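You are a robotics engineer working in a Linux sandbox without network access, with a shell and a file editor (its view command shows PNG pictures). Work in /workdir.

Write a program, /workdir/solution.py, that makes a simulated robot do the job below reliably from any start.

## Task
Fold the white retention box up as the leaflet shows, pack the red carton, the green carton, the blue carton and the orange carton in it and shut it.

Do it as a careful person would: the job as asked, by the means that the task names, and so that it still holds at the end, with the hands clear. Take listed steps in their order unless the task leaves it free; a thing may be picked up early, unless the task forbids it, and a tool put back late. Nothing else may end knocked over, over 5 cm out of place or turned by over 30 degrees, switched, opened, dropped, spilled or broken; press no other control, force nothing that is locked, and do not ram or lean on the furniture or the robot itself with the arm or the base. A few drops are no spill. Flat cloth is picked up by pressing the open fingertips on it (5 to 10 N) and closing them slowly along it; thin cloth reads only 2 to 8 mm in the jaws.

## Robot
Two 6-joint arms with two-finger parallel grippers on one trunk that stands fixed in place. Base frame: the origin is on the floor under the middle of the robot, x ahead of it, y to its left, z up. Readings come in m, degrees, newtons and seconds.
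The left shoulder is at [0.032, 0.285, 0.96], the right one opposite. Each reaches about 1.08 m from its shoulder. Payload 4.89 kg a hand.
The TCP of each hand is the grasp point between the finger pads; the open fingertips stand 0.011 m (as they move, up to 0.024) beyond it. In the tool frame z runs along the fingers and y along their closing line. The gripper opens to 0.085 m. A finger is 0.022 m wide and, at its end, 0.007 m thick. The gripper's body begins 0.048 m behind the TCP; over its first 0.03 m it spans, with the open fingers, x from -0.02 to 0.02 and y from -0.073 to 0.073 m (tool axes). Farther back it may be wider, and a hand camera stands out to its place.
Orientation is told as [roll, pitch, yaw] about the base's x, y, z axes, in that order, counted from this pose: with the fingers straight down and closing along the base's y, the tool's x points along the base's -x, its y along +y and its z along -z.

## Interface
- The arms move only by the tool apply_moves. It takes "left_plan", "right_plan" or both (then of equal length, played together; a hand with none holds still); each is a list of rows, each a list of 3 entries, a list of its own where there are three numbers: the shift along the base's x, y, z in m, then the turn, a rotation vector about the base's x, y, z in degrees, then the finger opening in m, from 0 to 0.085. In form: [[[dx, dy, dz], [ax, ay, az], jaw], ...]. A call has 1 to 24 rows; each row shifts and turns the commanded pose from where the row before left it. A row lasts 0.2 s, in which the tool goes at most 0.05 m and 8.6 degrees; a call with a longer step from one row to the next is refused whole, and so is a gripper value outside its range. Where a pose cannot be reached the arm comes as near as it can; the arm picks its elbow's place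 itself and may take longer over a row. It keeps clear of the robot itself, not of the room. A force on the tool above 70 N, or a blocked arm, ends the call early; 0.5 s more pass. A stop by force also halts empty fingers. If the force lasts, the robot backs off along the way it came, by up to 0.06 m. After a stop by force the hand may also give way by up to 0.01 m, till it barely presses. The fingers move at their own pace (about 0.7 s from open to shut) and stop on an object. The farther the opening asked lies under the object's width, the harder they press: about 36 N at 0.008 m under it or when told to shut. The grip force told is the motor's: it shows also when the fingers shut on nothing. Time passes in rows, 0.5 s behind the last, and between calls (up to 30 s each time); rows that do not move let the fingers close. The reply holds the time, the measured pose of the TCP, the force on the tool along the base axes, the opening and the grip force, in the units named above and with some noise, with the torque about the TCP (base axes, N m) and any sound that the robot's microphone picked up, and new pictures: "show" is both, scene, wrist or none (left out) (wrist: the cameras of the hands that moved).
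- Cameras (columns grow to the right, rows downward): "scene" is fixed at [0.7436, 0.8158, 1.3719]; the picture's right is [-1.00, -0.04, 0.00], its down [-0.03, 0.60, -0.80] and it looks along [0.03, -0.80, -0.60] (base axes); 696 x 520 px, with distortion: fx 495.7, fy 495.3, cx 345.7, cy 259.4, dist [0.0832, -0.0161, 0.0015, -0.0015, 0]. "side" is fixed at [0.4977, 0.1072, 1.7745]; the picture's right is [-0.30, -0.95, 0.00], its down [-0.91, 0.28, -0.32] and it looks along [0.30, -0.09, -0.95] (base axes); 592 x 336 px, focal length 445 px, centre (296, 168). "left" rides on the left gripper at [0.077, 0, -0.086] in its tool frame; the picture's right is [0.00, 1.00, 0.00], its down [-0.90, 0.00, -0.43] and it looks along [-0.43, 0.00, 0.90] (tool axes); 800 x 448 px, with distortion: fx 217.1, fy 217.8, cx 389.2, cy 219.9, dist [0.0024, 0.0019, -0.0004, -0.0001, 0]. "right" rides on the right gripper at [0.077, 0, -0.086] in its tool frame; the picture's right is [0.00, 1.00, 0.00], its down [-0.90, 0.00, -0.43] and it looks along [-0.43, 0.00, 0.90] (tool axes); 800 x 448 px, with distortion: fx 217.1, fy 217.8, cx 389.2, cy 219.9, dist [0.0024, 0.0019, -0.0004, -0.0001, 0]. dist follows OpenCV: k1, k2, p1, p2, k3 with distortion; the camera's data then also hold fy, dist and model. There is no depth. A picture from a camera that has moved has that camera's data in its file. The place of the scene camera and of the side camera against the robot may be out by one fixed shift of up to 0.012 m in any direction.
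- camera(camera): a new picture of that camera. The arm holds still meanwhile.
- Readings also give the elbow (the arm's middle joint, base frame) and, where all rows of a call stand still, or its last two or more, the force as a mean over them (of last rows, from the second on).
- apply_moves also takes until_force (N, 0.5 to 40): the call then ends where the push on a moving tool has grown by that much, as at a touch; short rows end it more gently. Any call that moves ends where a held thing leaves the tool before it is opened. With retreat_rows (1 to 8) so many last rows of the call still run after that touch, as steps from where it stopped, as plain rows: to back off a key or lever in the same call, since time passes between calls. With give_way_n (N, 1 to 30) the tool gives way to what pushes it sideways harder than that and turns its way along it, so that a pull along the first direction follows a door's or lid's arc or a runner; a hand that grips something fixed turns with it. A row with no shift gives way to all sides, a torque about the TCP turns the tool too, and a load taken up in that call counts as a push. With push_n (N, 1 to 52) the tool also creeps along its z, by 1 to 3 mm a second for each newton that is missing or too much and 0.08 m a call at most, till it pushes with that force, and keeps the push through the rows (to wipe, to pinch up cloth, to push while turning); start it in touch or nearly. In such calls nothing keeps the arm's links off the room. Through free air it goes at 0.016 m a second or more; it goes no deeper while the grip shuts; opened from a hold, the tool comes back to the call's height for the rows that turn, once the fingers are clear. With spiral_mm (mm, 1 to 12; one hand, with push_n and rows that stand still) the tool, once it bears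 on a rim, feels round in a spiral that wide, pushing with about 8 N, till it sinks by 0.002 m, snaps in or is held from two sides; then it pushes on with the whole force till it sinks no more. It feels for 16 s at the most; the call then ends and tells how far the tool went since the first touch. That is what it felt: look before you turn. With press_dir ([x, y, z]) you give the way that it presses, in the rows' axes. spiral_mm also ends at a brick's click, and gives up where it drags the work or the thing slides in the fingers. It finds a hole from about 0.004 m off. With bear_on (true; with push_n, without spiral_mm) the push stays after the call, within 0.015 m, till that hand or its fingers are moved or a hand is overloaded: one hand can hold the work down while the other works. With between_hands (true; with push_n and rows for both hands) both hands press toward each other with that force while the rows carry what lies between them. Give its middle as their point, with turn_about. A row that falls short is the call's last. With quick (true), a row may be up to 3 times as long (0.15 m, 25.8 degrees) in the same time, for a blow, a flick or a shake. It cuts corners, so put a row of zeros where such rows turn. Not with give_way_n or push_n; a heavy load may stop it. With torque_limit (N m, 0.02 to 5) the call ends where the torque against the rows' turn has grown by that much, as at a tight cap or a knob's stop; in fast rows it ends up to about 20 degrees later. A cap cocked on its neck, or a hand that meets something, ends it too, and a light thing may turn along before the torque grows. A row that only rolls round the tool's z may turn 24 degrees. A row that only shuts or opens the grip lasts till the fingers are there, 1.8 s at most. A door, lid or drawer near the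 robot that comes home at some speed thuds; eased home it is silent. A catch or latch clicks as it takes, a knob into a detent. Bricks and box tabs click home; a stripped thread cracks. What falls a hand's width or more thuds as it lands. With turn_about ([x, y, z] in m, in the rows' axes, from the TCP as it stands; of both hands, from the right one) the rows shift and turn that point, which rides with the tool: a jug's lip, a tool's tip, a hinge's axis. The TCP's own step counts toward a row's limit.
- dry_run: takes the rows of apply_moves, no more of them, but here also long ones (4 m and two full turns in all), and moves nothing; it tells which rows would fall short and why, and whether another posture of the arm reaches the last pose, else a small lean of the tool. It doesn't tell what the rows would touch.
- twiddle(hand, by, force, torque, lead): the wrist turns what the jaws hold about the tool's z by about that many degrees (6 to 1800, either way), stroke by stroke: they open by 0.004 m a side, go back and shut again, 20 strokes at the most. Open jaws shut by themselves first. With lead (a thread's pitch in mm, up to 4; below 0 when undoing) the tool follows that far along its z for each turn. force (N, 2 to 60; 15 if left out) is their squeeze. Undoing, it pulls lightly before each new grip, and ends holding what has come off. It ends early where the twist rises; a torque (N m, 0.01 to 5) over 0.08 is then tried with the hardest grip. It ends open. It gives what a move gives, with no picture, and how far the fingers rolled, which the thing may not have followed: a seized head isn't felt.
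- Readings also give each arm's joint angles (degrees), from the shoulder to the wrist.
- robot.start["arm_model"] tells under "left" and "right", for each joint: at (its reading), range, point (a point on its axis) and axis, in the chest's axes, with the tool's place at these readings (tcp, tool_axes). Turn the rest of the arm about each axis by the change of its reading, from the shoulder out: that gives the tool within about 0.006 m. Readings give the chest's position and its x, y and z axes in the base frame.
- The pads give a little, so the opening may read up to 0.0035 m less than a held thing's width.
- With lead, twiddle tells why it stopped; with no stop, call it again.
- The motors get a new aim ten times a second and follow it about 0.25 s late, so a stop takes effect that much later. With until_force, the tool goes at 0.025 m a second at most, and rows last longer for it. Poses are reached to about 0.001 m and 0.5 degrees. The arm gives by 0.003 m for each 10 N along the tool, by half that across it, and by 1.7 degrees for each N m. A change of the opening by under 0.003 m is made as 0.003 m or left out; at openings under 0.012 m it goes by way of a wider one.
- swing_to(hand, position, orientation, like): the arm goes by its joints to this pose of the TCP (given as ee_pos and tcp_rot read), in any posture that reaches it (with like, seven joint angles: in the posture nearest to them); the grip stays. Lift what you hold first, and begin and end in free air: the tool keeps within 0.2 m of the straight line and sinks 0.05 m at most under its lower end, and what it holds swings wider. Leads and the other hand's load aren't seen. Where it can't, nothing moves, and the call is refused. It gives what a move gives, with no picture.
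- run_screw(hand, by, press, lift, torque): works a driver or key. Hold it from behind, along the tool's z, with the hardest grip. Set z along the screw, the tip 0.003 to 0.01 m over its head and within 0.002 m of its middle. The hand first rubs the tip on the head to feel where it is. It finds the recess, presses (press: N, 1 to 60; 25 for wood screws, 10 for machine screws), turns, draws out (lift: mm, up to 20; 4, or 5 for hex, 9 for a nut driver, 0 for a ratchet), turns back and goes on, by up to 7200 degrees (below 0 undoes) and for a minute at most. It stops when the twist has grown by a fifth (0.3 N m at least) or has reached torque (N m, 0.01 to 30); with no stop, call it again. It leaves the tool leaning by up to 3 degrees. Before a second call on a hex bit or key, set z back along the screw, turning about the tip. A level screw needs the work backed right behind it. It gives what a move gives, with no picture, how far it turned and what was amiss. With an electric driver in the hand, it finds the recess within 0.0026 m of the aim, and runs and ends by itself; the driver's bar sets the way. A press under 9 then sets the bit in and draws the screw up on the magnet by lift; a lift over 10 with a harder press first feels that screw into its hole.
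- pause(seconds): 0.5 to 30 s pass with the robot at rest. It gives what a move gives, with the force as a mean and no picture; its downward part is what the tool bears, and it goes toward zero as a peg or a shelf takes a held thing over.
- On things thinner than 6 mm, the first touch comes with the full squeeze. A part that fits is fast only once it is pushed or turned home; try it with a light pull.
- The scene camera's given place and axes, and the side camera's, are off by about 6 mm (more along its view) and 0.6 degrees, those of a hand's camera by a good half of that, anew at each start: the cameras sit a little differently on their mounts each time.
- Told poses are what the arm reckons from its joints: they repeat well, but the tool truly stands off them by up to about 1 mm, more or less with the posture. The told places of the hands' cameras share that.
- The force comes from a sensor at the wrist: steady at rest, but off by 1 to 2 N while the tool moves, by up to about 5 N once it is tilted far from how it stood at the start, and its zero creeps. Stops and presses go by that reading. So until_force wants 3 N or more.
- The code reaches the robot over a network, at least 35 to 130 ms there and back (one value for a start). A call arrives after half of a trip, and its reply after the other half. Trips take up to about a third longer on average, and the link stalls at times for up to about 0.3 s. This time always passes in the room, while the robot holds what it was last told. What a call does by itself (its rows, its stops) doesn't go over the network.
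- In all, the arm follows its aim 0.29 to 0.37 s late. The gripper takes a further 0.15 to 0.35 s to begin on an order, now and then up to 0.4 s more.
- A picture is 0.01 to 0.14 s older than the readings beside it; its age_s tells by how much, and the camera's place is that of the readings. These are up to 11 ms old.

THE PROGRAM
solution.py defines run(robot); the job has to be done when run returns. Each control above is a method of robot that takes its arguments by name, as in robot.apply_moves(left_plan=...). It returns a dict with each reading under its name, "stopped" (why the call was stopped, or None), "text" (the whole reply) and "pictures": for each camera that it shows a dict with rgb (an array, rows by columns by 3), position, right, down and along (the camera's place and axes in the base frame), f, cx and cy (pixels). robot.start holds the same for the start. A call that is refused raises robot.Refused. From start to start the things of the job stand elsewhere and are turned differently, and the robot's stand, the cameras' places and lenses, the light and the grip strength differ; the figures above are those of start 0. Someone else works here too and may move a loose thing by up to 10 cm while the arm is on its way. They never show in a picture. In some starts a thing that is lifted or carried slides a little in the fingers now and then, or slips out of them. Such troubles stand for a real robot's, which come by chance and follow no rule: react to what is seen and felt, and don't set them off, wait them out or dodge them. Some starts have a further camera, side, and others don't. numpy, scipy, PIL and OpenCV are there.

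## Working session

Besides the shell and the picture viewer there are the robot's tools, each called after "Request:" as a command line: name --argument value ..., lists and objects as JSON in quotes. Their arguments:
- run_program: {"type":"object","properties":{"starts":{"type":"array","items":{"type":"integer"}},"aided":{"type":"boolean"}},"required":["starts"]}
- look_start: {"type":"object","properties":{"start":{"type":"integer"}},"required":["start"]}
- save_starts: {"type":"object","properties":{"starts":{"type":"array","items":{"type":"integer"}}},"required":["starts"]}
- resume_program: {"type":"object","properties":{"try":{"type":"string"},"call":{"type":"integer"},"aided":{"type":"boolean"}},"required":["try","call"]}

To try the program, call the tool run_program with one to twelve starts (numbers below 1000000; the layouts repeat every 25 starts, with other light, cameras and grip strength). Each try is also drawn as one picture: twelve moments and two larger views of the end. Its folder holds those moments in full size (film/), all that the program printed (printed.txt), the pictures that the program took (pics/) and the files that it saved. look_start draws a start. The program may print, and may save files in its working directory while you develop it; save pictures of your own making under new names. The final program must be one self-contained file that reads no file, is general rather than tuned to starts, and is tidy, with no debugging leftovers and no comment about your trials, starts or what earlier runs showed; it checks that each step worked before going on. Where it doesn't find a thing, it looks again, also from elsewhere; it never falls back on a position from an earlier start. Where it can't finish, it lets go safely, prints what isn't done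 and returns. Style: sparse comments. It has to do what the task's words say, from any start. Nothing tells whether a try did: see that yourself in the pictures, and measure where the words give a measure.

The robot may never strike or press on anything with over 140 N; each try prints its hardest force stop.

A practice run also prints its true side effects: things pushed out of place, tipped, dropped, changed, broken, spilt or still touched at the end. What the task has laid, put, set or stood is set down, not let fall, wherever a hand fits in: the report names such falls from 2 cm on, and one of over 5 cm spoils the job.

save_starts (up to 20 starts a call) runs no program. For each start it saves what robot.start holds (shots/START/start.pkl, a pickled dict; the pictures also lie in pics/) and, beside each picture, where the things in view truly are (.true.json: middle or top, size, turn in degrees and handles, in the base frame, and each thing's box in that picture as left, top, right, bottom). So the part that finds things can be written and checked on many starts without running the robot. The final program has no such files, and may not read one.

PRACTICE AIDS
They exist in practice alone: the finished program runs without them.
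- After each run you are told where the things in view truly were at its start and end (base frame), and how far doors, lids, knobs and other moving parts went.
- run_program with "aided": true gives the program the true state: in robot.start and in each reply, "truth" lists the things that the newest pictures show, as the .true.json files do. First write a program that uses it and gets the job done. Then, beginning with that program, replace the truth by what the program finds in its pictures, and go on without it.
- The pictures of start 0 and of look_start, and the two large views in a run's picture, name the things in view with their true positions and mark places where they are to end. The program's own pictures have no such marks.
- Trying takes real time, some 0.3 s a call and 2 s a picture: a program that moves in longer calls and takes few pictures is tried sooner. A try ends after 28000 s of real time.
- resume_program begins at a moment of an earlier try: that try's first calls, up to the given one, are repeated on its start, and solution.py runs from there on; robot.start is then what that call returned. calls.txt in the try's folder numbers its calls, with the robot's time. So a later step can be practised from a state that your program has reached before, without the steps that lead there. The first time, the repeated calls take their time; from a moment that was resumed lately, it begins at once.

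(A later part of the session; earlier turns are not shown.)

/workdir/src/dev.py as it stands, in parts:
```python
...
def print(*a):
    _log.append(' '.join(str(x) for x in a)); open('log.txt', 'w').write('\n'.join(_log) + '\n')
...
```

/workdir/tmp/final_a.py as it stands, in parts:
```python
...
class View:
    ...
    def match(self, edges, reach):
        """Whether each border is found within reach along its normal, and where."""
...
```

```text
truly, at the start (base frame, m): white retention box middle [0.829, -0.016, 0.741], turned 174.0 degrees; red carton middle [0.919, 0.239, 0.75], turned -1.0 degrees; white retention box inside top [0.829, -0.018, 0.743], turned 174.0 degrees; green carton middle [0.819, 0.257, 0.75], turned 126.0 degrees; blue carton middle [0.933, -0.418, 0.75], turned -15.0 degrees; orange carton middle [1.027, -0.302, 0.75], turned 112.0 degrees; white retention box right lid wing middle [0.701, -0.208, 0.741], turned to 0.0 degrees (shut 90.0, open 0.0); white retention box lid flap middle [0.798, -0.309, 0.741], turned to 0.0 degrees (shut 90.0, open 0.0); white retention box right front ear middle [0.723, 0.099, 0.741], turned to -0.0 degrees (shut 90.0, open 0.0); white retention box lid middle [0.808, -0.216, 0.741], turned to 0.0 degrees (shut 90.0, open 0.0); white retention box right back ear middle [0.701, -0.105, 0.741], turned to 0.0 degrees (shut 90.0, open 0.0); white retention box inner wall middle [0.846, 0.146, 0.741], turned to -0.0 degrees (shut 90.0, open 0.0); white retention box back wall middle [0.818, -0.119, 0.741], turned to -0.0 degrees (shut 90.0, open 0.0); white retention box right side middle [0.712, -0.003, 0.741], turned to 0.0 degrees (shut 90.0, open 0.0); white retention box wall top middle [0.843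, 0.117, 0.741], turned to -0.0 degrees (shut 90.0, open 0.0); white retention box front wall middle [0.84, 0.087, 0.741], turned to -0.0 degrees (shut 90.0, open 0.0)
truly, at the end (base frame, m): white retention box middle [0.681, 0.023, 0.741], turned -179.0 degrees; red carton middle [0.642, -0.007, 0.753], turned 0.0 degrees; white retention box inside top [0.681, 0.021, 0.743], turned -179.0 degrees; green carton middle [0.719, -0.007, 0.753], turned -180.0 degrees; blue carton middle [0.642, 0.047, 0.753], turned 1.0 degrees; orange carton middle [0.718, 0.048, 0.753], turned -179.0 degrees; white retention box wall top middle [0.68, 0.096, 0.794], turned to 94.6 degrees (shut 90.0, open 0.0); white retention box front wall middle [0.68, 0.1, 0.768], turned to 89.5 degrees (shut 90.0, open 0.0); white retention box left front ear middle [0.742, 0.097, 0.767], turned to 89.6 degrees (shut 90.0, open 0.0); white retention box lid flap middle [0.68, 0.088, 0.773], turned to 87.5 degrees (shut 90.0, open 0.0); white retention box inner wall middle [0.68, 0.092, 0.768], turned to 84.6 degrees (shut 90.0, open 0.0); white retention box right front ear middle [0.618, 0.095, 0.768], turned to 89.6 degrees (shut 90.0, open 0.0); white retention box back wall middle [0.682, -0.055, 0.768], turned to 87.6 degrees (shut 90.0, open 0.0); white retention box left back ear middle [0.744, -0.05, 0.767], turned to 89.5 degrees (shut 90.0, open 0.0); white retention box right back ear middle [0.62, -0.052, 0.768], turned to 89.5 degrees (shut 90.0, open 0.0); white retention box lid middle [0.681, 0.016, 0.795], turned to 92.2 degrees (shut 90.0, open 0.0)
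truly, parts that move: white retention box right lid wing turns from 90 (shut) to 0 (open) degrees: 0 at the start, 0 to 162.3 on the way, 93 at the end; white retention box lid flap turns from 90 (shut) to 0 (open) degrees: 0 at the start, 0 to 113.6 on the way, 87.5 at the end; white retention box right front ear turns from 90 (shut) to 0 (open) degrees: -0 at the start, -64.6 to 144.1 on the way, 89.6 at the end; white retention box lid turns from 90 (shut) to 0 (open) degrees: 0 at the start, -1.6 to 92.2 on the way, 92.2 at the end; white retention box right back ear turns from 90 (shut) to 0 (open) degrees: 0 at the start, -64.5 to 154 on the way, 89.5 at the end; white retention box inner wall turns from 90 (shut) to 0 (open) degrees: -0 at the start, -0 to 108.7 on the way, 84.6 at the end; white retention box back wall turns from 90 (shut) to 0 (open) degrees: -0 at the start, -1.2 to 90.5 on the way, 87.6 at the end; white retention box right side turns from 90 (shut) to 0 (open) degrees: 0 at the start, 0 to 156.7 on the way, 89.8 at the end

start 321: the program ran to its end; ended at 922 s after 447 calls; force stops 0; side effects: none; picture: runs/077_start321/film.png
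truly, at the start (base frame, m): white retention box middle [0.812, -0.219, 0.741], turned -13.0 degrees; red carton middle [0.888, 0.305, 0.75], turned -96.0 degrees; white retention box inside top [0.812, -0.217, 0.743], turned -13.0 degrees; green carton middle [0.815, 0.225, 0.75], turned 32.0 degrees; blue carton middle [0.786, -0.508, 0.75], turned 29.0 degrees; orange carton middle [1.06, -0.404, 0.75], turned -94.0 degrees; white retention box inner wall middle [0.774, -0.377, 0.741], turned to -0.0 degrees (shut 90.0, open 0.0); white retention box left front ear middle [0.673, -0.291, 0.741], turned to -0.0 degrees (shut 90.0, open 0.0); white retention box wall top middle [0.781, -0.348, 0.741], turned to -0.0 degrees (shut 90.0, open 0.0); white retention box front wall middle [0.788, -0.319, 0.741], turned to -0.0 degrees (shut 90.0, open 0.0); white retention box left side middle [0.697, -0.192, 0.741], turned to -0.0 degrees (shut 90.0, open 0.0); white retention box left lid wing middle [0.754, 0.005, 0.741], turned to 0.0 degrees (shut 90.0, open 0.0); white retention box right front ear middle [0.903, -0.346, 0.741], turned to -0.0 degrees (shut 90.0, open 0.0); white retention box left back ear middle [0.72, -0.092, 0.741], turned to 0.0 degrees (shut 90.0, open 0.0); white retention box right side middle [0.927, -0.246, 0.741], turned to -0.0 degrees (shut 90.0, open 0.0)
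truly, at the end (base frame, m): white retention box middle [0.73, -0.024, 0.741], turned -1.0 degrees; red carton middle [0.691, 0.006, 0.753], turned 179.0 degrees; white retention box inside top [0.73, -0.023, 0.743], turned -1.0 degrees; green carton middle [0.767, 0.005, 0.753], turned -1.0 degrees; blue carton middle [0.69, -0.048, 0.753], turned -1.0 degrees; orange carton middle [0.767, -0.05, 0.753], turned -1.0 degrees; white retention box wall top middle [0.728, -0.098, 0.794], turned to 94.5 degrees (shut 90.0, open 0.0); white retention box front wall middle [0.728, -0.101, 0.768], turned to 89.5 degrees (shut 90.0, open 0.0); white retention box lid flap middle [0.728, -0.09, 0.773], turned to 87.4 degrees (shut 90.0, open 0.0); white retention box inner wall middle [0.728, -0.094, 0.768], turned to 84.7 degrees (shut 90.0, open 0.0); white retention box left front ear middle [0.666, -0.096, 0.767], turned to 89.6 degrees (shut 90.0, open 0.0); white retention box right front ear middle [0.789, -0.099, 0.768], turned to 89.6 degrees (shut 90.0, open 0.0); white retention box back wall middle [0.732, 0.053, 0.768], turned to 87.6 degrees (shut 90.0, open 0.0); white retention box left back ear middle [0.67, 0.051, 0.767], turned to 89.5 degrees (shut 90.0, open 0.0); white retention box right back ear middle [0.793, 0.047, 0.768], turned to 89.5 degrees (shut 90.0, open 0.0); white retention box lid middle [0.73, -0.017, 0.795], turned to 92.3 degrees (shut 90.0, open 0.0)
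truly, parts that move: white retention box inner wall turns from 90 (shut) to 0 (open) degrees: -0 at the start, -0 to 108.6 on the way, 84.7 at the end; white retention box left front ear turns from 90 (shut) to 0 (open) degrees: -0 at the start, -71.1 to 145.5 on the way, 89.6 at the end; white retention box wall top turns from 90 (shut) to 0 (open) degrees: -0 at the start, -0 to 99 on the way, 94.5 at the end; white retention box front wall turns from 90 (shut) to 0 (open) degrees: -0 at the start, -0 to 90.5 on the way, 89.5 at the end; white retention box left side turns from 90 (shut) to 0 (open) degrees: -0 at the start, -0.4 to 158.7 on the way, 91.2 at the end; white retention box left lid wing turns from 90 (shut) to 0 (open) degrees: 0 at the start, 0 to 163.4 on the way, 93.7 at the end; white retention box right front ear turns from 90 (shut) to 0 (open) degrees: -0 at the start, -70.3 to 144.2 on the way, 89.6 at the end; white retention box left back ear turns from 90 (shut) to 0 (open) degrees: 0 at the start, -71.1 to 151.8 on the way, 89.5 at the end

start 322: the program ran to its end; ended at 874 s after 418 calls; force stops 0; side effects: none; picture: runs/077_start322/film.png
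truly, at the start (base frame, m): white retention box middle [0.767, 0.015, 0.741], turned 159.0 degrees; red carton middle [0.704, 0.274, 0.75], turned -48.0 degrees; white retention box inside top [0.766, 0.013, 0.743], turned 159.0 degrees; green carton middle [0.767, 0.363, 0.75], turned 39.0 degrees; blue carton middle [0.686, -0.396, 0.75], turned 115.0 degrees; orange carton middle [0.85, -0.292, 0.75], turned -92.0 degrees; white retention box right front ear middle [0.694, 0.153, 0.741], turned to -0.0 degrees (shut 90.0, open 0.0); white retention box right lid wing middle [0.593, -0.137, 0.741], turned to 0.0 degrees (shut 90.0, open 0.0); white retention box inner wall middle [0.825, 0.166, 0.741], turned to -0.0 degrees (shut 90.0, open 0.0); white retention box wall top middle [0.815, 0.139, 0.741], turned to -0.0 degrees (shut 90.0, open 0.0); white retention box right side middle [0.657, 0.057, 0.741], turned to 0.0 degrees (shut 90.0, open 0.0); white retention box front wall middle [0.804, 0.111, 0.741], turned to -0.0 degrees (shut 90.0, open 0.0); white retention box lid flap middle [0.661, -0.26, 0.741], turned to 0.0 degrees (shut 90.0, open 0.0); white retention box lid middle [0.694, -0.173, 0.741], turned to 0.0 degrees (shut 90.0, open 0.0); white retention box right back ear middle [0.62, -0.038, 0.741], turned to 0.0 degrees (shut 90.0, open 0.0); white retention box back wall middle [0.73, -0.082, 0.741], turned to -0.0 degrees (shut 90.0, open 0.0)
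truly, at the end (base frame, m): white retention box middle [0.68, 0.021, 0.741], turned 179.0 degrees; white retention box inside top [0.68, 0.019, 0.743], turned 179.0 degrees; green carton middle [0.716, -0.009, 0.753], turned -1.0 degrees; blue carton middle [0.641, 0.046, 0.753], turned 179.0 degrees; orange carton middle [0.717, 0.045, 0.753], turned -1.0 degrees; white retention box wall top middle [0.68, 0.094, 0.794], turned to 94.6 degrees (shut 90.0, open 0.0); white retention box front wall middle [0.68, 0.098, 0.768], turned to 89.5 degrees (shut 90.0, open 0.0); white retention box left front ear middle [0.742, 0.094, 0.767], turned to 89.6 degrees (shut 90.0, open 0.0); white retention box lid flap middle [0.68, 0.086, 0.774], turned to 87.7 degrees (shut 90.0, open 0.0); white retention box inner wall middle [0.68, 0.091, 0.768], turned to 84.6 degrees (shut 90.0, open 0.0); white retention box right front ear middle [0.619, 0.095, 0.767], turned to 89.6 degrees (shut 90.0, open 0.0); white retention box back wall middle [0.679, -0.057, 0.768], turned to 87.6 degrees (shut 90.0, open 0.0); white retention box left back ear middle [0.741, -0.053, 0.767], turned to 89.5 degrees (shut 90.0, open 0.0); white retention box right back ear middle [0.617, -0.052, 0.767], turned to 89.5 degrees (shut 90.0, open 0.0); white retention box lid middle [0.68, 0.014, 0.795], turned to 92.0 degrees (shut 90.0, open 0.0); white retention box left lid wing middle [0.765, 0.016, 0.775], turned to 94.4 degrees (shut 90.0, open 0.0)
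truly, parts that move: white retention box right front ear turns from 90 (shut) to 0 (open) degrees: -0 at the start, -67.9 to 145.1 on the way, 89.6 at the end; white retention box right lid wing turns from 90 (shut) to 0 (open) degrees: 0 at the start, 0 to 161.5 on the way, 92.6 at the end; white retention box inner wall turns from 90 (shut) to 0 (open) degrees: -0 at the start, -0 to 108.7 on the way, 84.6 at the end; white retention box wall top turns from 90 (shut) to 0 (open) degrees: -0 at the start, -0 to 99 on the way, 94.6 at the end; white retention box right side turns from 90 (shut) to 0 (open) degrees: 0 at the start, -0.1 to 157.7 on the way, 91.2 at the end; white retention box front wall turns from 90 (shut) to 0 (open) degrees: -0 at the start, -0 to 90.5 on the way, 89.5 at the end; white retention box lid flap turns from 90 (shut) to 0 (open) degrees: 0 at the start, -3.3 to 112.5 on the way, 87.7 at the end; white retention box lid turns from 90 (shut) to 0 (open) degrees: 0 at the start, -0.7 to 92 on the way, 92 at the end

start 323: the program ran to its end; ended at 904 s after 440 calls; force stops 0; side effects: none; picture: runs/077_start323/film.png
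truly, at the start (base frame, m): white retention box middle [0.831, -0.015, 0.741], turned 19.0 degrees; red carton middle [1.009, 0.275, 0.75], turned -173.0 degrees; white retention box inside top [0.831, -0.013, 0.743], turned 19.0 degrees; green carton middle [0.864, 0.406, 0.75], turned -7.0 degrees; blue carton middle [0.719, -0.257, 0.75], turned 83.0 degrees; orange carton middle [0.851, -0.299, 0.75], turned -72.0 degrees; white retention box left lid wing middle [0.663, 0.143, 0.741], turned to 0.0 degrees (shut 90.0, open 0.0); white retention box lid flap middle [0.735, 0.264, 0.741], turned to 0.0 degrees (shut 90.0, open 0.0); white retention box lid middle [0.765, 0.175, 0.741], turned to 0.0 degrees (shut 90.0, open 0.0); white retention box left back ear middle [0.686, 0.043, 0.741], turned to 0.0 degrees (shut 90.0, open 0.0); white retention box back wall middle [0.797, 0.083, 0.741], turned to -0.0 degrees (shut 90.0, open 0.0); white retention box left front ear middle [0.753, -0.15, 0.741], turned to -0.0 degrees (shut 90.0, open 0.0); white retention box right lid wing middle [0.866, 0.214, 0.741], turned to 0.0 degrees (shut 90.0, open 0.0); white retention box left side middle [0.72, -0.053, 0.741], turned to -0.0 degrees (shut 90.0, open 0.0); white retention box right back ear middle [0.909, 0.121, 0.741], turned to 0.0 degrees (shut 90.0, open 0.0); white retention box front wall middle [0.865, -0.112, 0.741], turned to -0.0 degrees (shut 90.0, open 0.0)
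truly, at the end (base frame, m): white retention box middle [0.728, -0.023, 0.741], turned -1.0 degrees; red carton middle [0.69, 0.007, 0.753], turned 179.0 degrees; white retention box inside top [0.728, -0.021, 0.743], turned -1.0 degrees; green carton middle [0.767, 0.005, 0.753], turned -1.0 degrees; blue carton middle [0.689, -0.048, 0.753], turned 179.0 degrees; orange carton middle [0.766, -0.049, 0.753], turned -1.0 degrees; white retention box wall top middle [0.727, -0.096, 0.794], turned to 94.5 degrees (shut 90.0, open 0.0); white retention box front wall middle [0.727, -0.1, 0.768], turned to 89.5 degrees (shut 90.0, open 0.0); white retention box lid flap middle [0.727, -0.088, 0.773], turned to 87.4 degrees (shut 90.0, open 0.0); white retention box inner wall middle [0.727, -0.092, 0.768], turned to 84.7 degrees (shut 90.0, open 0.0); white retention box left front ear middle [0.666, -0.095, 0.767], turned to 89.6 degrees (shut 90.0, open 0.0); white retention box right front ear middle [0.789, -0.097, 0.768], turned to 89.6 degrees (shut 90.0, open 0.0); white retention box back wall middle [0.729, 0.055, 0.768], turned to 87.6 degrees (shut 90.0, open 0.0); white retention box left back ear middle [0.668, 0.052, 0.767], turned to 89.5 degrees (shut 90.0, open 0.0); white retention box right back ear middle [0.791, 0.05, 0.768], turned to 89.5 degrees (shut 90.0, open 0.0); white retention box lid middle [0.728, -0.016, 0.795], turned to 92.3 degrees (shut 90.0, open 0.0)
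truly, parts that move: white retention box left lid wing turns from 90 (shut) to 0 (open) degrees: 0 at the start, 0 to 162.7 on the way, 93.1 at the end; white retention box lid flap turns from 90 (shut) to 0 (open) degrees: 0 at the start, -2.3 to 110.7 on the way, 87.4 at the end; white retention box lid turns from 90 (shut) to 0 (open) degrees: 0 at the start, -1.4 to 92.3 on the way, 92.3 at the end; white retention box left back ear turns from 90 (shut) to 0 (open) degrees: 0 at the start, -70.2 to 153.3 on the way, 89.5 at the end; white retention box back wall turns from 90 (shut) to 0 (open) degrees: -0 at the start, -0.8 to 90.5 on the way, 87.6 at the end; white retention box left front ear turns from 90 (shut) to 0 (open) degrees: -0 at the start, -70.3 to 151.7 on the way, 89.6 at the end; white retention box right lid wing turns from 90 (shut) to 0 (open) degrees: 0 at the start, 0 to 161.9 on the way, 92.7 at the end; white retention box left side turns from 90 (shut) to 0 (open) degrees: -0 at the start, -1.2 to 158.4 on the way, 91.3 at the end
```

```bash
cd /workdir; ls runs | tail -15; ls runs/077_start322; ls runs/077_start322/pics | tail -20; cat runs/077_start322/printed.txt; cmp solution.py tmp/final_a.py && echo same
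```

```text
074_start300
075_start300
076_start300
077_start312
077_start313
077_start314
077_start315
077_start316
077_start317
077_start318
077_start319
077_start320
077_start321
077_start322
077_start323
calls.txt
film
film.png
pics
printed.txt
solution.py
408_right.json
408_right.png
409_left.json
409_left.png
414_right.json
414_right.png
429_right.json
429_right.png
430_left.json
430_left.png
453_left.json
453_left.png
457_right.json
457_right.png
458_left.json
458_left.png
466_right.json
466_right.png
467_left.json
467_left.png
same
```

View /workdir/runs/077_start322/film.png

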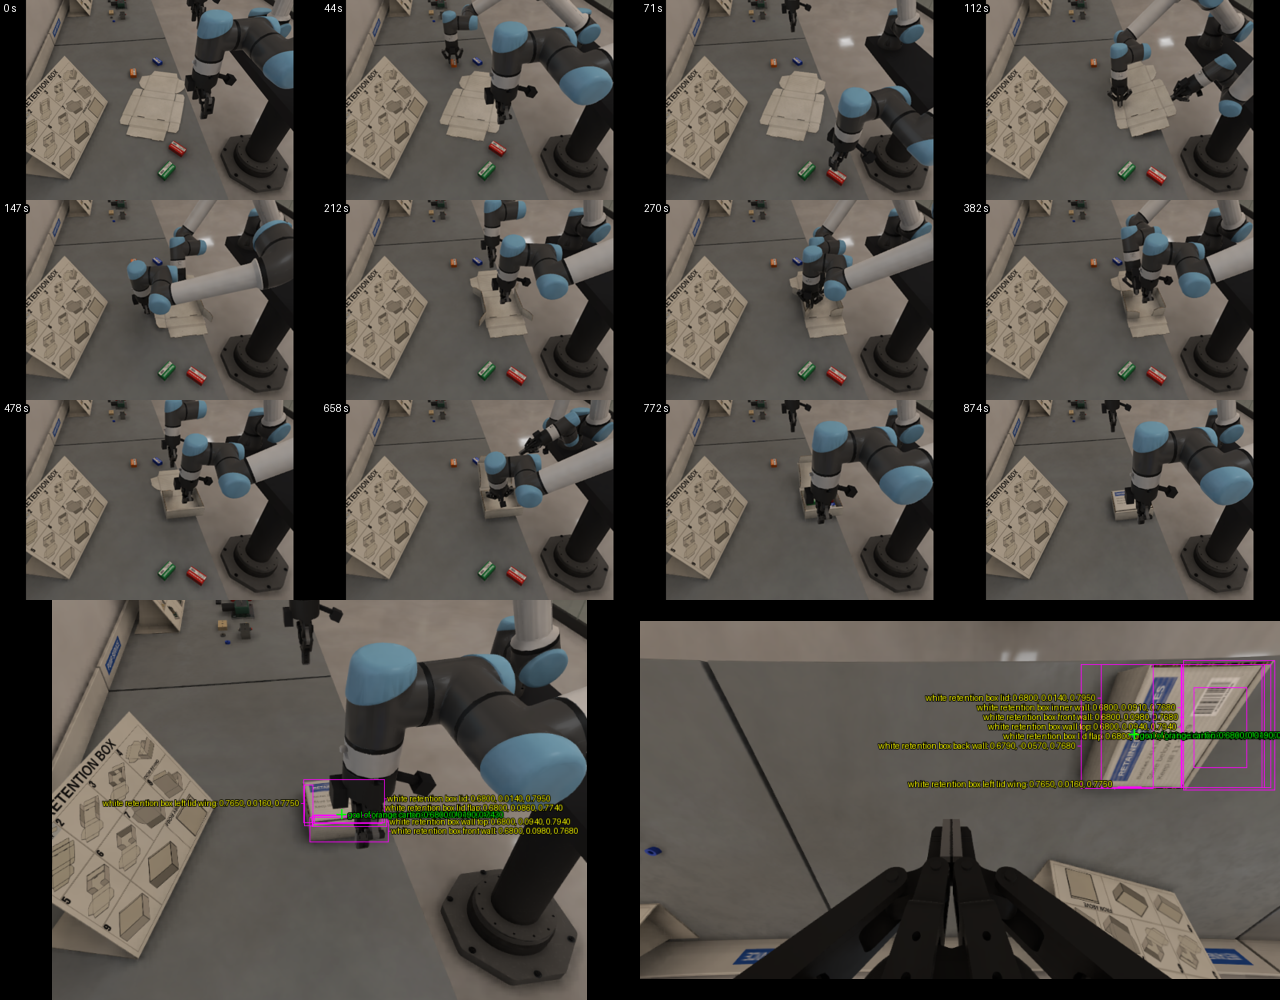

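```bash
cd /workdir; ls runs/077_start322/pics/*.png | xargs -n1 basename | tr '\n' ' '; echo; for s in 312 313 314 315 316 317 318 319 320 321 322 323; do echo -n "$s calls: "; wc -l < runs/077_start$s/calls.txt; done; sed -n 1,5p runs/077_start322/calls.txt | cut -c1-250; grep -n -i -E "stop|left the|leaves|slip" runs/077_start3*/calls.txt | cut -c1-200 | head -20
```

```text
000_left.png 000_right.png 000_scene.png 000_side.png 003_left.png 004_right.png 007_right.png 008_left.png 010_right.png 011_left.png 014_right.png 015_left.png 018_right.png 019_left.png 025_right.png 037_right.png 042_left.png 055_left.png 060_right.png 061_left.png 072_right.png 073_left.png 078_left.png 090_right.png 091_left.png 096_left.png 112_right.png 113_left.png 118_left.png 133_right.png 134_left.png 138_left.png 165_right.png 166_left.png 170_right.png 196_right.png 197_left.png 206_right.png 207_left.png 212_left.png 220_left.png 256_right.png 257_left.png 261_right.png 271_right.png 272_left.png 276_right.png 306_right.png 307_left.png 312_right.png 321_right.png 333_right.png 334_left.png 338_right.png 348_right.png 349_left.png 353_left.png 368_right.png 369_left.png 373_left.png 387_right.png 388_left.png 393_right.png 408_right.png 409_left.png 414_right.png 429_right.png 430_left.png 453_left.png 457_right.png 458_left.png 466_right.png 467_left.png 
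312 calls: 480
313 calls: 446
314 calls: 431
315 calls: 447
316 calls: 458
317 calls: 458
318 calls: 456
319 calls: 483
320 calls: 442
321 calls: 447
322 calls: 418
323 calls: 440
1 1.6 s apply_moves
2 3.9 s apply_moves
3 3.9 s camera
4 4.0 s camera
5 13.2 s apply_moves
```

```bash
cd /workdir; cat src/5_pack.py
```

```text
# Cartons

def search(b, colours):
    """Finds cartons on the table, from as many viewpoints as it takes."""
    best = {}
    for lean, y in ((28, 300), (0, 330), (18, 480), (18, 160)):
        b.rest(L, F, lean=lean, y=y)
        views = b.views(b.shoot(L, F))
        for colour in colours:
            carton = find_carton(b, views, colour)
            if carton and (colour not in best or carton.misfit < best[colour].misfit):
                best[colour] = carton
        if len(best) == len(colours) and all(carton.misfit < 2.5 for carton in best.values()):
            break
    b.cartons.update(best)
    for colour in colours:
        if colour not in best:
            raise Halt(f'the {colour} carton was not found')


def spot(b, hand, colour, misfit=3):
    """Looks at a carton from close above; whether it is clearly seen where it was expected."""
    before, carton = b.cartons[colour], find_carton(b, b.views(b.shoot(hand)), colour)
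    if carton is None:
        search(b, [colour])
        return False
    b.cartons[colour] = carton
    return carton.misfit < misfit and norm(carton.p - before.p) < 25


def others(b, colour):
    return [carton for name, carton in b.cartons.items() if name != colour]


class Grasp:
    def __init__(self, carton, hand, quarter, lean, skew, play, depth):
        camera = carton.yaw + 90 * quarter + skew
        along, across = vec(cos(camera), sin(camera), 0), vec(-sin(camera), cos(camera), 0)
        self.hand, self.width, self.R = hand, carton.size[1 - quarter % 2], tool(camera, *lean * along[:2])
        self.opening = min(85, self.width + play + abs(skew))
        self.widest = (self.width + 22 * abs(sin(skew))) / cos(skew)
        self.height = max(carton.size[2] - depth, 4 + 11 * abs(sin(lean)))
        self.tip = carton.p + (self.height - carton.size[2] / 2) * UP - 7 * sin(lean) * along
        self.feet = np.array([self.tip + a * along + k * (self.opening / 2 + 8) * across
                              for a, k in product((-11, 0, 11, 25 * sin(lean)), (-1, 1))])
        self.awkward = abs(lean) + 30 * (quarter % 2 + carton.on_end) + 2 * abs(skew)

    def at(self, up=0, jaw=None):
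        return tip_at(self.tip + up * UP, self.R, self.width)._replace(jaw=jaw or self.width - 10)

    def lookout(self):
        return tip_at(self.tip - 80 * self.R[:, 2], self.R, self.width)._replace(jaw=85)

    def room(self, card, cartons):
        """How far the open hand keeps from these points of the card and from these cartons."""
        x, y, z = ((card - self.tip) @ self.R).T
        deep = np.interp(-z, (50, 60, 90, 100), (11, 20, 38, 100))
        wide = self.opening / 2 + np.interp(-z, (39, 41, 65), (9, 20, 35))
        return min([*np.maximum(abs(x) - deep, abs(y) - wide), *(carton.distance(self.feet) for carton in cartons), 8])


def choose_grasp(b, colour, failed, hands=(L, F)):
    carton, card, options = b.cartons[colour], BLANK.raised(b.state), []
    leans, skews = (0, 12, -12, 24, -24, 34, -34, 44, -44, -54), (0, -20, 20, -35, 35)
    fits = (20, 14), (11, 14), (8, 8)
    for hand, quarter, lean, skew, (play, depth) in product(hands, range(4), leans, skews, fits):
        grasp = Grasp(carton, hand, quarter, lean, skew, play, depth)
        if grasp.widest < 80 and reachable(hand, grasp.at(), grasp.lookout()):
            cost = grasp.awkward + abs(posture(hand, grasp.at())[1]) / 30 + 80 * (OUT[hand] * (carton.p[1] - 90) < 0)
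            cost += 70 * sum(abs(grasp.R[:, 1] @ other.R[:, 1]) > 0.96 for other in failed)
            options.append((cost - 12 * grasp.room(card, others(b, colour)) - 3 * play, grasp))
    if not options:
        raise Blocked(f'the {colour} carton is out of reach')
    return min(options, key=lambda option: option[0])[1]


def hover(b, hand, goal):
    """Brings a hand down on a pose from above, with the other one out of its way."""
    b.rest(*[h for h in OUT if h != hand or norm(b.pose(h).p - goal.p) > 120])
    high = goal._replace(p=vec(*goal.p[:2], max(goal.p[2], b.pose(hand).p[2])))
    b.move(hand, *b.via(hand, high if reachable(hand, high) else goal), goal, still=2)


def pick(b, colour):
    failed = []
    for tries in range(5):
        grasp = choose_grasp(b, colour, failed)
        hand = grasp.hand
        hover(b, hand, grasp.lookout())
        if not spot(b, hand, colour, 3 + tries):
            failed = []
            continue
        grasp = choose_grasp(b, colour, failed, [hand])
        b.move(hand, *b.via(hand, grasp.lookout()._replace(jaw=grasp.opening)), still=2)
        if b.move(hand, grasp.at(20, grasp.opening), grasp.at(0, grasp.opening), step=5, until_force=8):
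            b.move(hand, grasp.at(), still=2)
            if grasp.width - 5 < b.width(hand) < grasp.widest + 5:
                return grasp
            b.move(hand, b.by(hand, jaw=grasp.opening), still=2)
        b.move(hand, b.by(hand, 80 * UP))
        failed.append(grasp)
    raise Blocked(f'the {colour} carton could not be gripped')


def behind_walls(b, grasp):
    """Whether a carton has to rise over the box's walls before it can be moved."""
    return b.angle('front') > 45 and -150 < b.local(grasp.tip)[1] < 120


def clearance(b, grasp):
    return 68 if behind_walls(b, grasp) else 28


def carry(b, colour, grasp, way, goal, opening):
    """Takes the gripped carton along the way and sets it down; it is then expected under the hand."""
    hand, carton = grasp.hand, b.cartons[colour]
    try:
        b.move(hand, grasp.at(clearance(b, grasp)), step=20, holding=True)
        b.move(hand, *b.via(hand, way[0]), *way[1:], step=30, holding=True, still=1)
        b.move(hand, b.shifted(goal, 25 * UP), step=20, holding=True)
        b.move(hand, b.shifted(goal, -5 * UP), step=4, holding=True, until_force=4)
    finally:
        b.cartons[colour] = carton._replace(p=vec(*b.pose(hand).p[:2], carton.p[2]))
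    b.move(hand, b.by(hand, 0.7 * UP, opening), still=2)
    b.move(hand, b.by(hand, 90 * UP), still=1)


def let_go(b):
    """Sets down whatever is gripped and lifts the hands."""
    for hand in (L, F):
        if b.jaw[hand] > 10 and b.width(hand) > b.jaw[hand] + 4:
            b.move(hand, b.by(hand, (6 - b.tip(hand)[2]) * UP), step=4, until_force=4)
    withdraw(b)


def in_the_way(b, p, margin):
    """Whether the flat blank passes near this point on its way to the work place."""
    for x, y, yaw in np.linspace(b.state[:3], work_place(b), 12):
        q = (p - [x, y, 0]) @ turn(0, 0, yaw)
        if norm(np.maximum(abs(q[:2] - [0, 64]) - [145, 254], 0)) < margin:
            return True
    return False


def park(b, colour, grasp):
    """Sets a gripped carton down where it is out of the way and easy to reach; one that stood on end is tipped over."""
    hand, carton, held = grasp.hand, b.cartons[colour], grasp.at()
    spots = [vec(b.edge + x, OUT[hand] * y, carton.p[2]) for x, y in product((90, 180, 270), (400, 470, 540))]
    spots = [p for p in spots if not in_the_way(b, p, 80) and all(norm(c.p - p) > 100 for c in others(b, colour))
             and reachable(hand, tip_at(p, tool()))]
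    tilts = [turn(*a * carton.on_end * held.R[:, 1]) for a in (-42, 42)]
    goals = [Pose(p + tilt @ (held.p - carton.p), tilt @ held.R, held.jaw) for p, tilt in product(spots, tilts)]
    goals = [goal for goal in goals if goal.R[2, 2] < -0.55 and reachable(hand, b.shifted(goal, 30 * UP))]
    if not goals:
        raise Blocked(f'there is no free place for the {colour} carton')
    goal = min(goals, key=lambda goal: norm(goal.p - held.p))
    carry(b, colour, grasp, [b.shifted(goal, clearance(b, grasp) * UP)], goal, grasp.opening)
    spot(b, hand, colour)


def clear_way(b):
    for _ in range(10):
        colours = [colour for colour, carton in b.cartons.items() if in_the_way(b, carton.p, 65)]
        if not colours:
            return b.rest(L, F)
        colour = max(colours, key=lambda c: abs(b.cartons[c].p[1]))
        try:
            park(b, colour, pick(b, colour))
        except Blocked:
            let_go(b)
            search(b, [colour])
    raise Halt("a carton stays in the blank's way")


def put_in(b, colour):
    def pose(x, y, up, lean=0):
        return b.at(vec(x, y, grasp.height + up), tool(180, 0, lean), grasp.width)._replace(jaw=grasp.at().jaw)

    grasp = pick(b, colour)
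    for _ in range(2):
        if grasp.awkward:
            park(b, colour, grasp)
            grasp = pick(b, colour)
    x, y = b.free_slots[0]
    if behind_walls(b, grasp):
        way = []
    elif grasp.hand == L:
        way = [pose(212, max(b.tip(L)[1], 140), 28), pose(212, 80, 28), pose(150, y, 35), pose(140, y, 68)]
    else:
        way = [pose(40, -150, 28), pose(40, -125, 68)]
    lean = 5 if y < 0 else -3
    carry(b, colour, grasp, way + [pose(x, y, 68, lean)], pose(x, y, 3, lean), grasp.width + 5)


def in_box(b, carton):
    """Whether a carton lies in the box, clear of where the wings and the flap come down."""
    return (abs(b.local(carton.corners()) - [0, 6, 0]) < [84, 68, 50]).all()


def pack(b, colour):
    """A carton that slipped in is taken up again and set down properly, if there is room for the fingers."""
    for tries in range(6):
        set_down = True
        try:
            put_in(b, colour)
        except Blocked:
            set_down = False
            let_go(b)
        b.rest(L, F)
        carton = find_carton(b, overview(b), colour)
        if carton:
            b.cartons[colour] = carton
            if in_box(b, carton) and (set_down or tries > 1):
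                b.free_slots.remove(min(b.free_slots, key=lambda slot: norm(b.local(carton.p)[:2] - slot)))
                return
    raise Halt(f'the {colour} carton did not get into the box')


# Shutting

def shut(b, *_):
    """L raises the back wall and lowers the lid; F holds the box at first and then guides the flap in."""
    def behind(back, angle, u, x, lean_x, lean_y, gap=0):
        lid = Lid(b, back, angle)
        return b.touching(lid.point(x, u, -1.5 - gap), lid.axes[:, 1], tool(90, lean_x, lean_y))

    def lower(start, end, u_start, u_end):
        stages = graded(2 + (end - start) // 4, (start, u_start), (end, u_end))[1:]
        b.feel(L, *[behind(90, a, u, 0, 0, max(80 - a, 12)) for a, u in stages], force=12)

    def at_flap(distance, height):
        return b.at(vec(0, 76.5 - distance, 54.6 + height), tool(-90, 0, -10), corner=(-11, 0))

    back, angle, ledge, press = b.angle('back'), b.angle('lid'), tool(-90, 0, -45), tool(-90, 0, -20)
    b.go({F: b.via(F, b.at(vec(-15, -90, 120), ledge)),
          L: [b.at(vec(-170, 260, 235), tool(135, -40)), b.at(vec(-170, 220, 120), tool(90, -60))]})
    b.move(F, b.at(vec(-15, -73, 64), ledge, corner=(11, 0)))
    b.press(F, 35, bear_on=True)
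    b.expect({'back': 42, 'lid': 28, 'flap': 59})
    b.move(L, behind(back, angle, 110, -140, -55, 0, 10), behind(back, angle, 110, -74, -55, 0, 28))
    b.move(L, *chain(behind, 8, (back, angle, 110, -74, -55, 0, 15), (90, 0, 100, -74, -50, 10, 0)), still=1)
    b.move(L, *chain(behind, 5, (90, 0, 100, -74, -50, 10), (90, 10, 80, -68, -30, 35), (90, 28, 56, 0, 0, 48)),
           still=1)
    lower(28, 53, 56, 56)
    b.move(F, b.by(F, 18 * UP), step=6)
    b.move(F, b.by(F, vec(0, -50, 5)), still=1)
    lower(53, 68, 56, 48)
    b.move(F, at_flap(195, 18), at_flap(172, 14))
    b.move(F, at_flap(162, 10), at_flap(150, 6), at_flap(138, 5), step=3, still=1)
    lower(68, 79, 48, 48)
    b.move(F, at_flap(160, 8), step=8)
    lower(79, 89, 48, 48)
    b.move(F, b.at(vec(0, -90, 105), press), b.at(vec(0, -52, 90), press))
    b.move(L, b.by(L, vec(0, 30, 60)))
    b.move(F, b.at(vec(0, -52, 59.5), press), step=3, still=2)
    b.dwell(2)
    b.move(F, b.by(F, 60 * UP), step=5)
    b.move(F, *b.via(F, viewpoint(b, F)), still=2)
    # A shut box has the outline of an open one, but hides the cartons.
    views = b.views(b.shoot(F))
    if not any(find_carton(b, views, colour) for colour in ('red', 'green')):
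        b.expect({'back': 88, 'lid': 92})
        b.assume({'flap': 88})


def push_in(b):
    """Pushes the shut box clear of the table's edge."""
    R, distance = tool(180, -25), b.edge + 110 - b.origin[0]
    b.rest(L)
    b.move(F, b.at(vec(-125, 0, 100), R), b.at(vec(-108, 0, 22), R, corner=(-11, 0)))
    b.move(F, b.at(vec(distance - 93, 0, 22), R, corner=(-11, 0)), step=8, still=1)
    b.move(F, b.by(F, vec(-25, 0, 0)), b.by(F, vec(-30, 0, 110)))
    b.state[:2] += distance * b.axes[:2, 0]


def prepare(b):
    survey(b)
    search(b, list(HUES))
    clear_way(b)
    place(b, 8)


def finish(b):
    for _ in range(3):
        attempt(b, push_in)
        if b.angle('lid') < 79:
            raise Halt('the lid came open again')
        if b.origin[0] > b.edge + 90:
            return b.rest(L, F)
    raise Halt("the box stays over the table's edge")


def job(b):
    def folding(act, margin, least):
        return partial(fold, act=act, least=least, margin=margin)

    return [
        ("bring the blank to the table's edge", prepare),
        ('crease the far side', folding(crack_far_side, 9, {'far': 9})),
        ('fold the sides up', folding(raise_sides, 10, {'near': 88, 'far': 88})),
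        ('fold the front ears in', folding(fold_ears, 25, {'near front ear': 75, 'far front ear': 75})),
        ('fold the back ears in', folding(fold_ears, 25, {'far back ear': 86, 'near back ear': 86})),
        ('fold and lock the front wall', folding(fold_front, 5, {'front': 84, 'inner': 74})),
        ('fold the back wall up', folding(raise_back, 7, {'back': 25})),
        ('fold the wings and the flap', folding(fork_lid_parts, 15, {'near wing': 45, 'far wing': 45, 'flap': 50})),
        ('set the wings upright', folding(press_wings, 15, {'near wing': 92, 'far wing': 92})),
        ('raise the back wall again', folding(raise_back, 9, {'back': 30})),
        *[(f'pack the {colour} carton', partial(pack, colour=colour)) for colour in HUES],
        ('shut the lid', folding(shut, 15, {'back': 80, 'lid': 84})),
        ("push the box away from the table's edge", finish),
    ]


def run(robot):
    b = Bot(robot)
    steps = job(b)
    try:
        while steps:
            steps[0][1](b)
            steps.pop(0)
    except (Halt, robot.Refused) as trouble:
        print(f'Stopped: {trouble}. Not done: {"; ".join(name for name, _ in steps)}.')
        try:
            let_go(b)
            b.rest(L, F)
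        except (Halt, robot.Refused):
            print('The hands could not be moved clear.')
```

```bash
cd /workdir; cat > tmp/mont.py <<'EOF'
import glob, re, numpy as np
from PIL import Image, ImageDraw
tiles=[]
for s in range(312,324):
    d=f'runs/077_start{s}/pics'
    names=sorted(glob.glob(d+'/*.png'))
    idx=[(int(re.match(r'(\d+)_',n.split('/')[-1]).group(1)),n) for n in names]
    print(s,[ (i,n.split('_')[-1][0]) for i,n in idx if i>300])
EOF
python3 tmp/mont.py
```

```text
312 [(303, 'l'), (304, 'r'), (308, 'l'), (339, 'l'), (340, 'r'), (344, 'l'), (354, 'l'), (365, 'l'), (366, 'r'), (370, 'l'), (380, 'l'), (381, 'r'), (385, 'l'), (399, 'l'), (400, 'r'), (404, 'r'), (415, 'r'), (419, 'r'), (433, 'l'), (434, 'r'), (438, 'l'), (454, 'l'), (455, 'r'), (459, 'r'), (474, 'l'), (475, 'r'), (479, 'r'), (494, 'l'), (495, 'r'), (518, 'r'), (521, 'l'), (522, 'r'), (530, 'l'), (531, 'r')]
313 [(323, 'r'), (324, 'l'), (328, 'r'), (338, 'r'), (349, 'r'), (350, 'l'), (355, 'r'), (364, 'r'), (365, 'l'), (369, 'l'), (384, 'r'), (385, 'l'), (389, 'l'), (400, 'l'), (404, 'l'), (418, 'r'), (419, 'l'), (424, 'r'), (439, 'r'), (440, 'l'), (445, 'r'), (460, 'r'), (461, 'l'), (484, 'l'), (487, 'r'), (488, 'l'), (497, 'r'), (498, 'l')]
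314 [(310, 'r'), (311, 'l'), (315, 'r'), (325, 'r'), (337, 'r'), (338, 'l'), (347, 'r'), (348, 'l'), (353, 'r'), (362, 'r'), (363, 'l'), (367, 'l'), (382, 'r'), (383, 'l'), (387, 'l'), (402, 'r'), (403, 'l'), (407, 'r'), (423, 'r'), (424, 'l'), (428, 'r'), (444, 'r'), (445, 'l'), (468, 'l'), (471, 'r'), (472, 'l'), (480, 'r'), (481, 'l')]
315 [(301, 'r'), (302, 'l'), (307, 'r'), (338, 'r'), (339, 'l'), (343, 'r'), (353, 'r'), (365, 'r'), (366, 'l'), (370, 'r'), (379, 'r'), (380, 'l'), (385, 'l'), (399, 'r'), (400, 'l'), (404, 'l'), (419, 'r'), (420, 'l'), (424, 'r'), (440, 'r'), (441, 'l'), (445, 'r'), (461, 'r'), (462, 'l'), (485, 'l'), (488, 'r'), (489, 'l'), (497, 'r'), (498, 'l')]
316 [(302, 'r'), (332, 'r'), (333, 'l'), (337, 'r'), (347, 'r'), (358, 'r'), (359, 'l'), (364, 'r'), (373, 'r'), (374, 'l'), (378, 'l'), (393, 'r'), (394, 'l'), (398, 'l'), (413, 'r'), (414, 'l'), (418, 'r'), (434, 'r'), (435, 'l'), (439, 'r'), (452, 'r'), (453, 'l'), (458, 'r'), (472, 'r'), (473, 'l'), (496, 'l'), (499, 'r'), (500, 'l'), (509, 'r'), (510, 'l')]
317 [(319, 'r'), (320, 'l'), (324, 'r'), (334, 'r'), (346, 'r'), (347, 'l'), (351, 'r'), (361, 'r'), (362, 'l'), (366, 'l'), (380, 'r'), (381, 'l'), (386, 'l'), (396, 'l'), (400, 'l'), (415, 'r'), (416, 'l'), (420, 'r'), (436, 'r'), (437, 'l'), (441, 'r'), (451, 'r'), (455, 'r'), (471, 'r'), (472, 'l'), (495, 'l'), (498, 'r'), (499, 'l'), (507, 'r'), (508, 'l')]
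318 [(302, 'l'), (303, 'r'), (307, 'l'), (338, 'l'), (339, 'r'), (343, 'l'), (353, 'l'), (364, 'l'), (365, 'r'), (375, 'l'), (376, 'r'), (380, 'l'), (389, 'l'), (390, 'r'), (395, 'l'), (410, 'l'), (411, 'r'), (416, 'l'), (430, 'l'), (431, 'r'), (435, 'r'), (450, 'l'), (451, 'r'), (455, 'r'), (470, 'l'), (471, 'r'), (494, 'r'), (497, 'l'), (498, 'r'), (506, 'l'), (507, 'r')]
319 [(304, 'l'), (305, 'r'), (309, 'l'), (340, 'l'), (341, 'r'), (345, 'l'), (354, 'l'), (366, 'l'), (367, 'r'), (371, 'l'), (383, 'l'), (384, 'r'), (388, 'l'), (398, 'l'), (399, 'r'), (403, 'l'), (419, 'l'), (420, 'r'), (424, 'l'), (440, 'l'), (441, 'r'), (445, 'r'), (458, 'l'), (459, 'r'), (463, 'r'), (478, 'l'), (479, 'r'), (483, 'r'), (498, 'l'), (499, 'r'), (522, 'r'), (525, 'l'), (526, 'r'), (534, 'l'), (535, 'r')]
320 [(318, 'r'), (319, 'l'), (323, 'r'), (333, 'r'), (344, 'r'), (345, 'l'), (350, 'r'), (359, 'r'), (360, 'l'), (364, 'l'), (379, 'r'), (380, 'l'), (384, 'l'), (399, 'r'), (400, 'l'), (404, 'r'), (420, 'r'), (421, 'l'), (425, 'r'), (435, 'r'), (440, 'r'), (455, 'r'), (456, 'l'), (479, 'l'), (482, 'r'), (483, 'l'), (492, 'r'), (493, 'l')]
321 [(322, 'l'), (323, 'r'), (327, 'l'), (337, 'l'), (348, 'l'), (349, 'r'), (354, 'l'), (363, 'l'), (364, 'r'), (369, 'l'), (384, 'l'), (385, 'r'), (389, 'l'), (405, 'l'), (406, 'r'), (410, 'r'), (425, 'l'), (426, 'r'), (430, 'r'), (441, 'r'), (445, 'r'), (459, 'l'), (460, 'r'), (483, 'r'), (486, 'l'), (487, 'r'), (496, 'l'), (497, 'r')]
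322 [(306, 'r'), (307, 'l'), (312, 'r'), (321, 'r'), (333, 'r'), (334, 'l'), (338, 'r'), (348, 'r'), (349, 'l'), (353, 'l'), (368, 'r'), (369, 'l'), (373, 'l'), (387, 'r'), (388, 'l'), (393, 'r'), (408, 'r'), (409, 'l'), (414, 'r'), (429, 'r'), (430, 'l'), (453, 'l'), (457, 'r'), (458, 'l'), (466, 'r'), (467, 'l')]
323 [(317, 'l'), (318, 'r'), (322, 'l'), (331, 'l'), (343, 'l'), (344, 'r'), (348, 'l'), (358, 'l'), (359, 'r'), (363, 'l'), (374, 'l'), (378, 'l'), (394, 'l'), (395, 'r'), (399, 'l'), (413, 'l'), (415, 'r'), (419, 'r'), (433, 'l'), (434, 'r'), (439, 'r'), (453, 'l'), (454, 'r'), (477, 'r'), (480, 'l'), (481, 'r'), (490, 'l'), (491, 'r')]
```

View /workdir/runs/077_start322/pics/430_left.png

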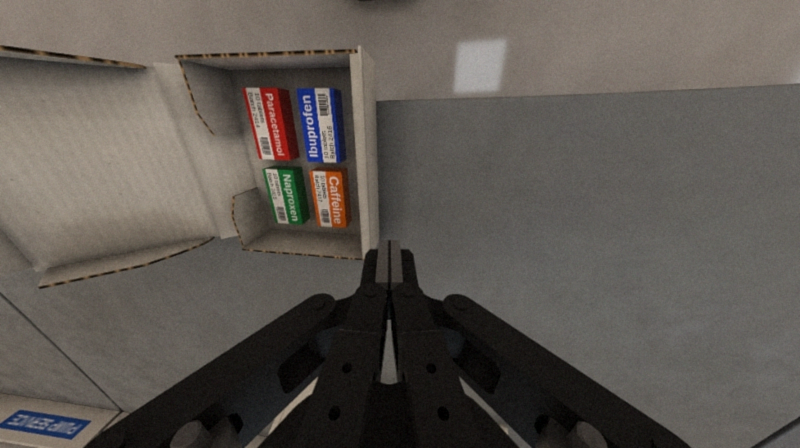

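```bash
cd /workdir; cat > tmp/mont.py <<'EOF'
import sys
from PIL import Image, ImageDraw
out=sys.argv[1]; files=sys.argv[2:]
W,H=533,299
cols=3; rows=(len(files)+cols-1)//cols
M=Image.new('RGB',(W*cols,H*rows))
for i,f in enumerate(files):
    im=Image.open(f).convert('RGB').resize((W,H))
    ImageDraw.Draw(im).text((4,4),f.replace('runs/','').replace('/pics',''),fill=(255,255,0))
    M.paste(im,((i%cols)*W,(i//cols)*H))
M.save(out)
EOF
A=runs/077_start316/pics; B=runs/077_start319/pics
python3 tmp/mont.py tmp/m316.png $A/439_right.png $A/452_right.png $A/453_left.png $A/458_right.png $A/472_right.png $A/473_left.png $B/445_right.png $B/458_left.png $B/459_right.png $B/463_right.png $B/478_left.png $B/499_right.png
sed -n 436,460p runs/077_start316/calls.txt | tr '\n' ';'; echo; cat runs/077_start316/calls.txt | tail -3
```

```text
436 915.8 s apply_moves;437 917.2 s apply_moves;438 919.3 s apply_moves;439 922.7 s apply_moves;440 925.3 s pause;441 928.5 s apply_moves;442 931.9 s apply_moves;443 932.0 s camera;444 933.4 s apply_moves;445 936.8 s apply_moves;446 936.9 s camera;447 937.0 s camera;448 940.0 s apply_moves;449 942.2 s apply_moves;450 944.4 s apply_moves;451 947.0 s apply_moves;452 948.6 s apply_moves;453 949.6 s apply_moves;454 951.7 s apply_moves;455 951.8 s camera;456 952.0 s camera;457 953.5 s apply_moves;458 955.7 s apply_moves;
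456 952.0 s camera
457 953.5 s apply_moves
458 955.7 s apply_moves
```

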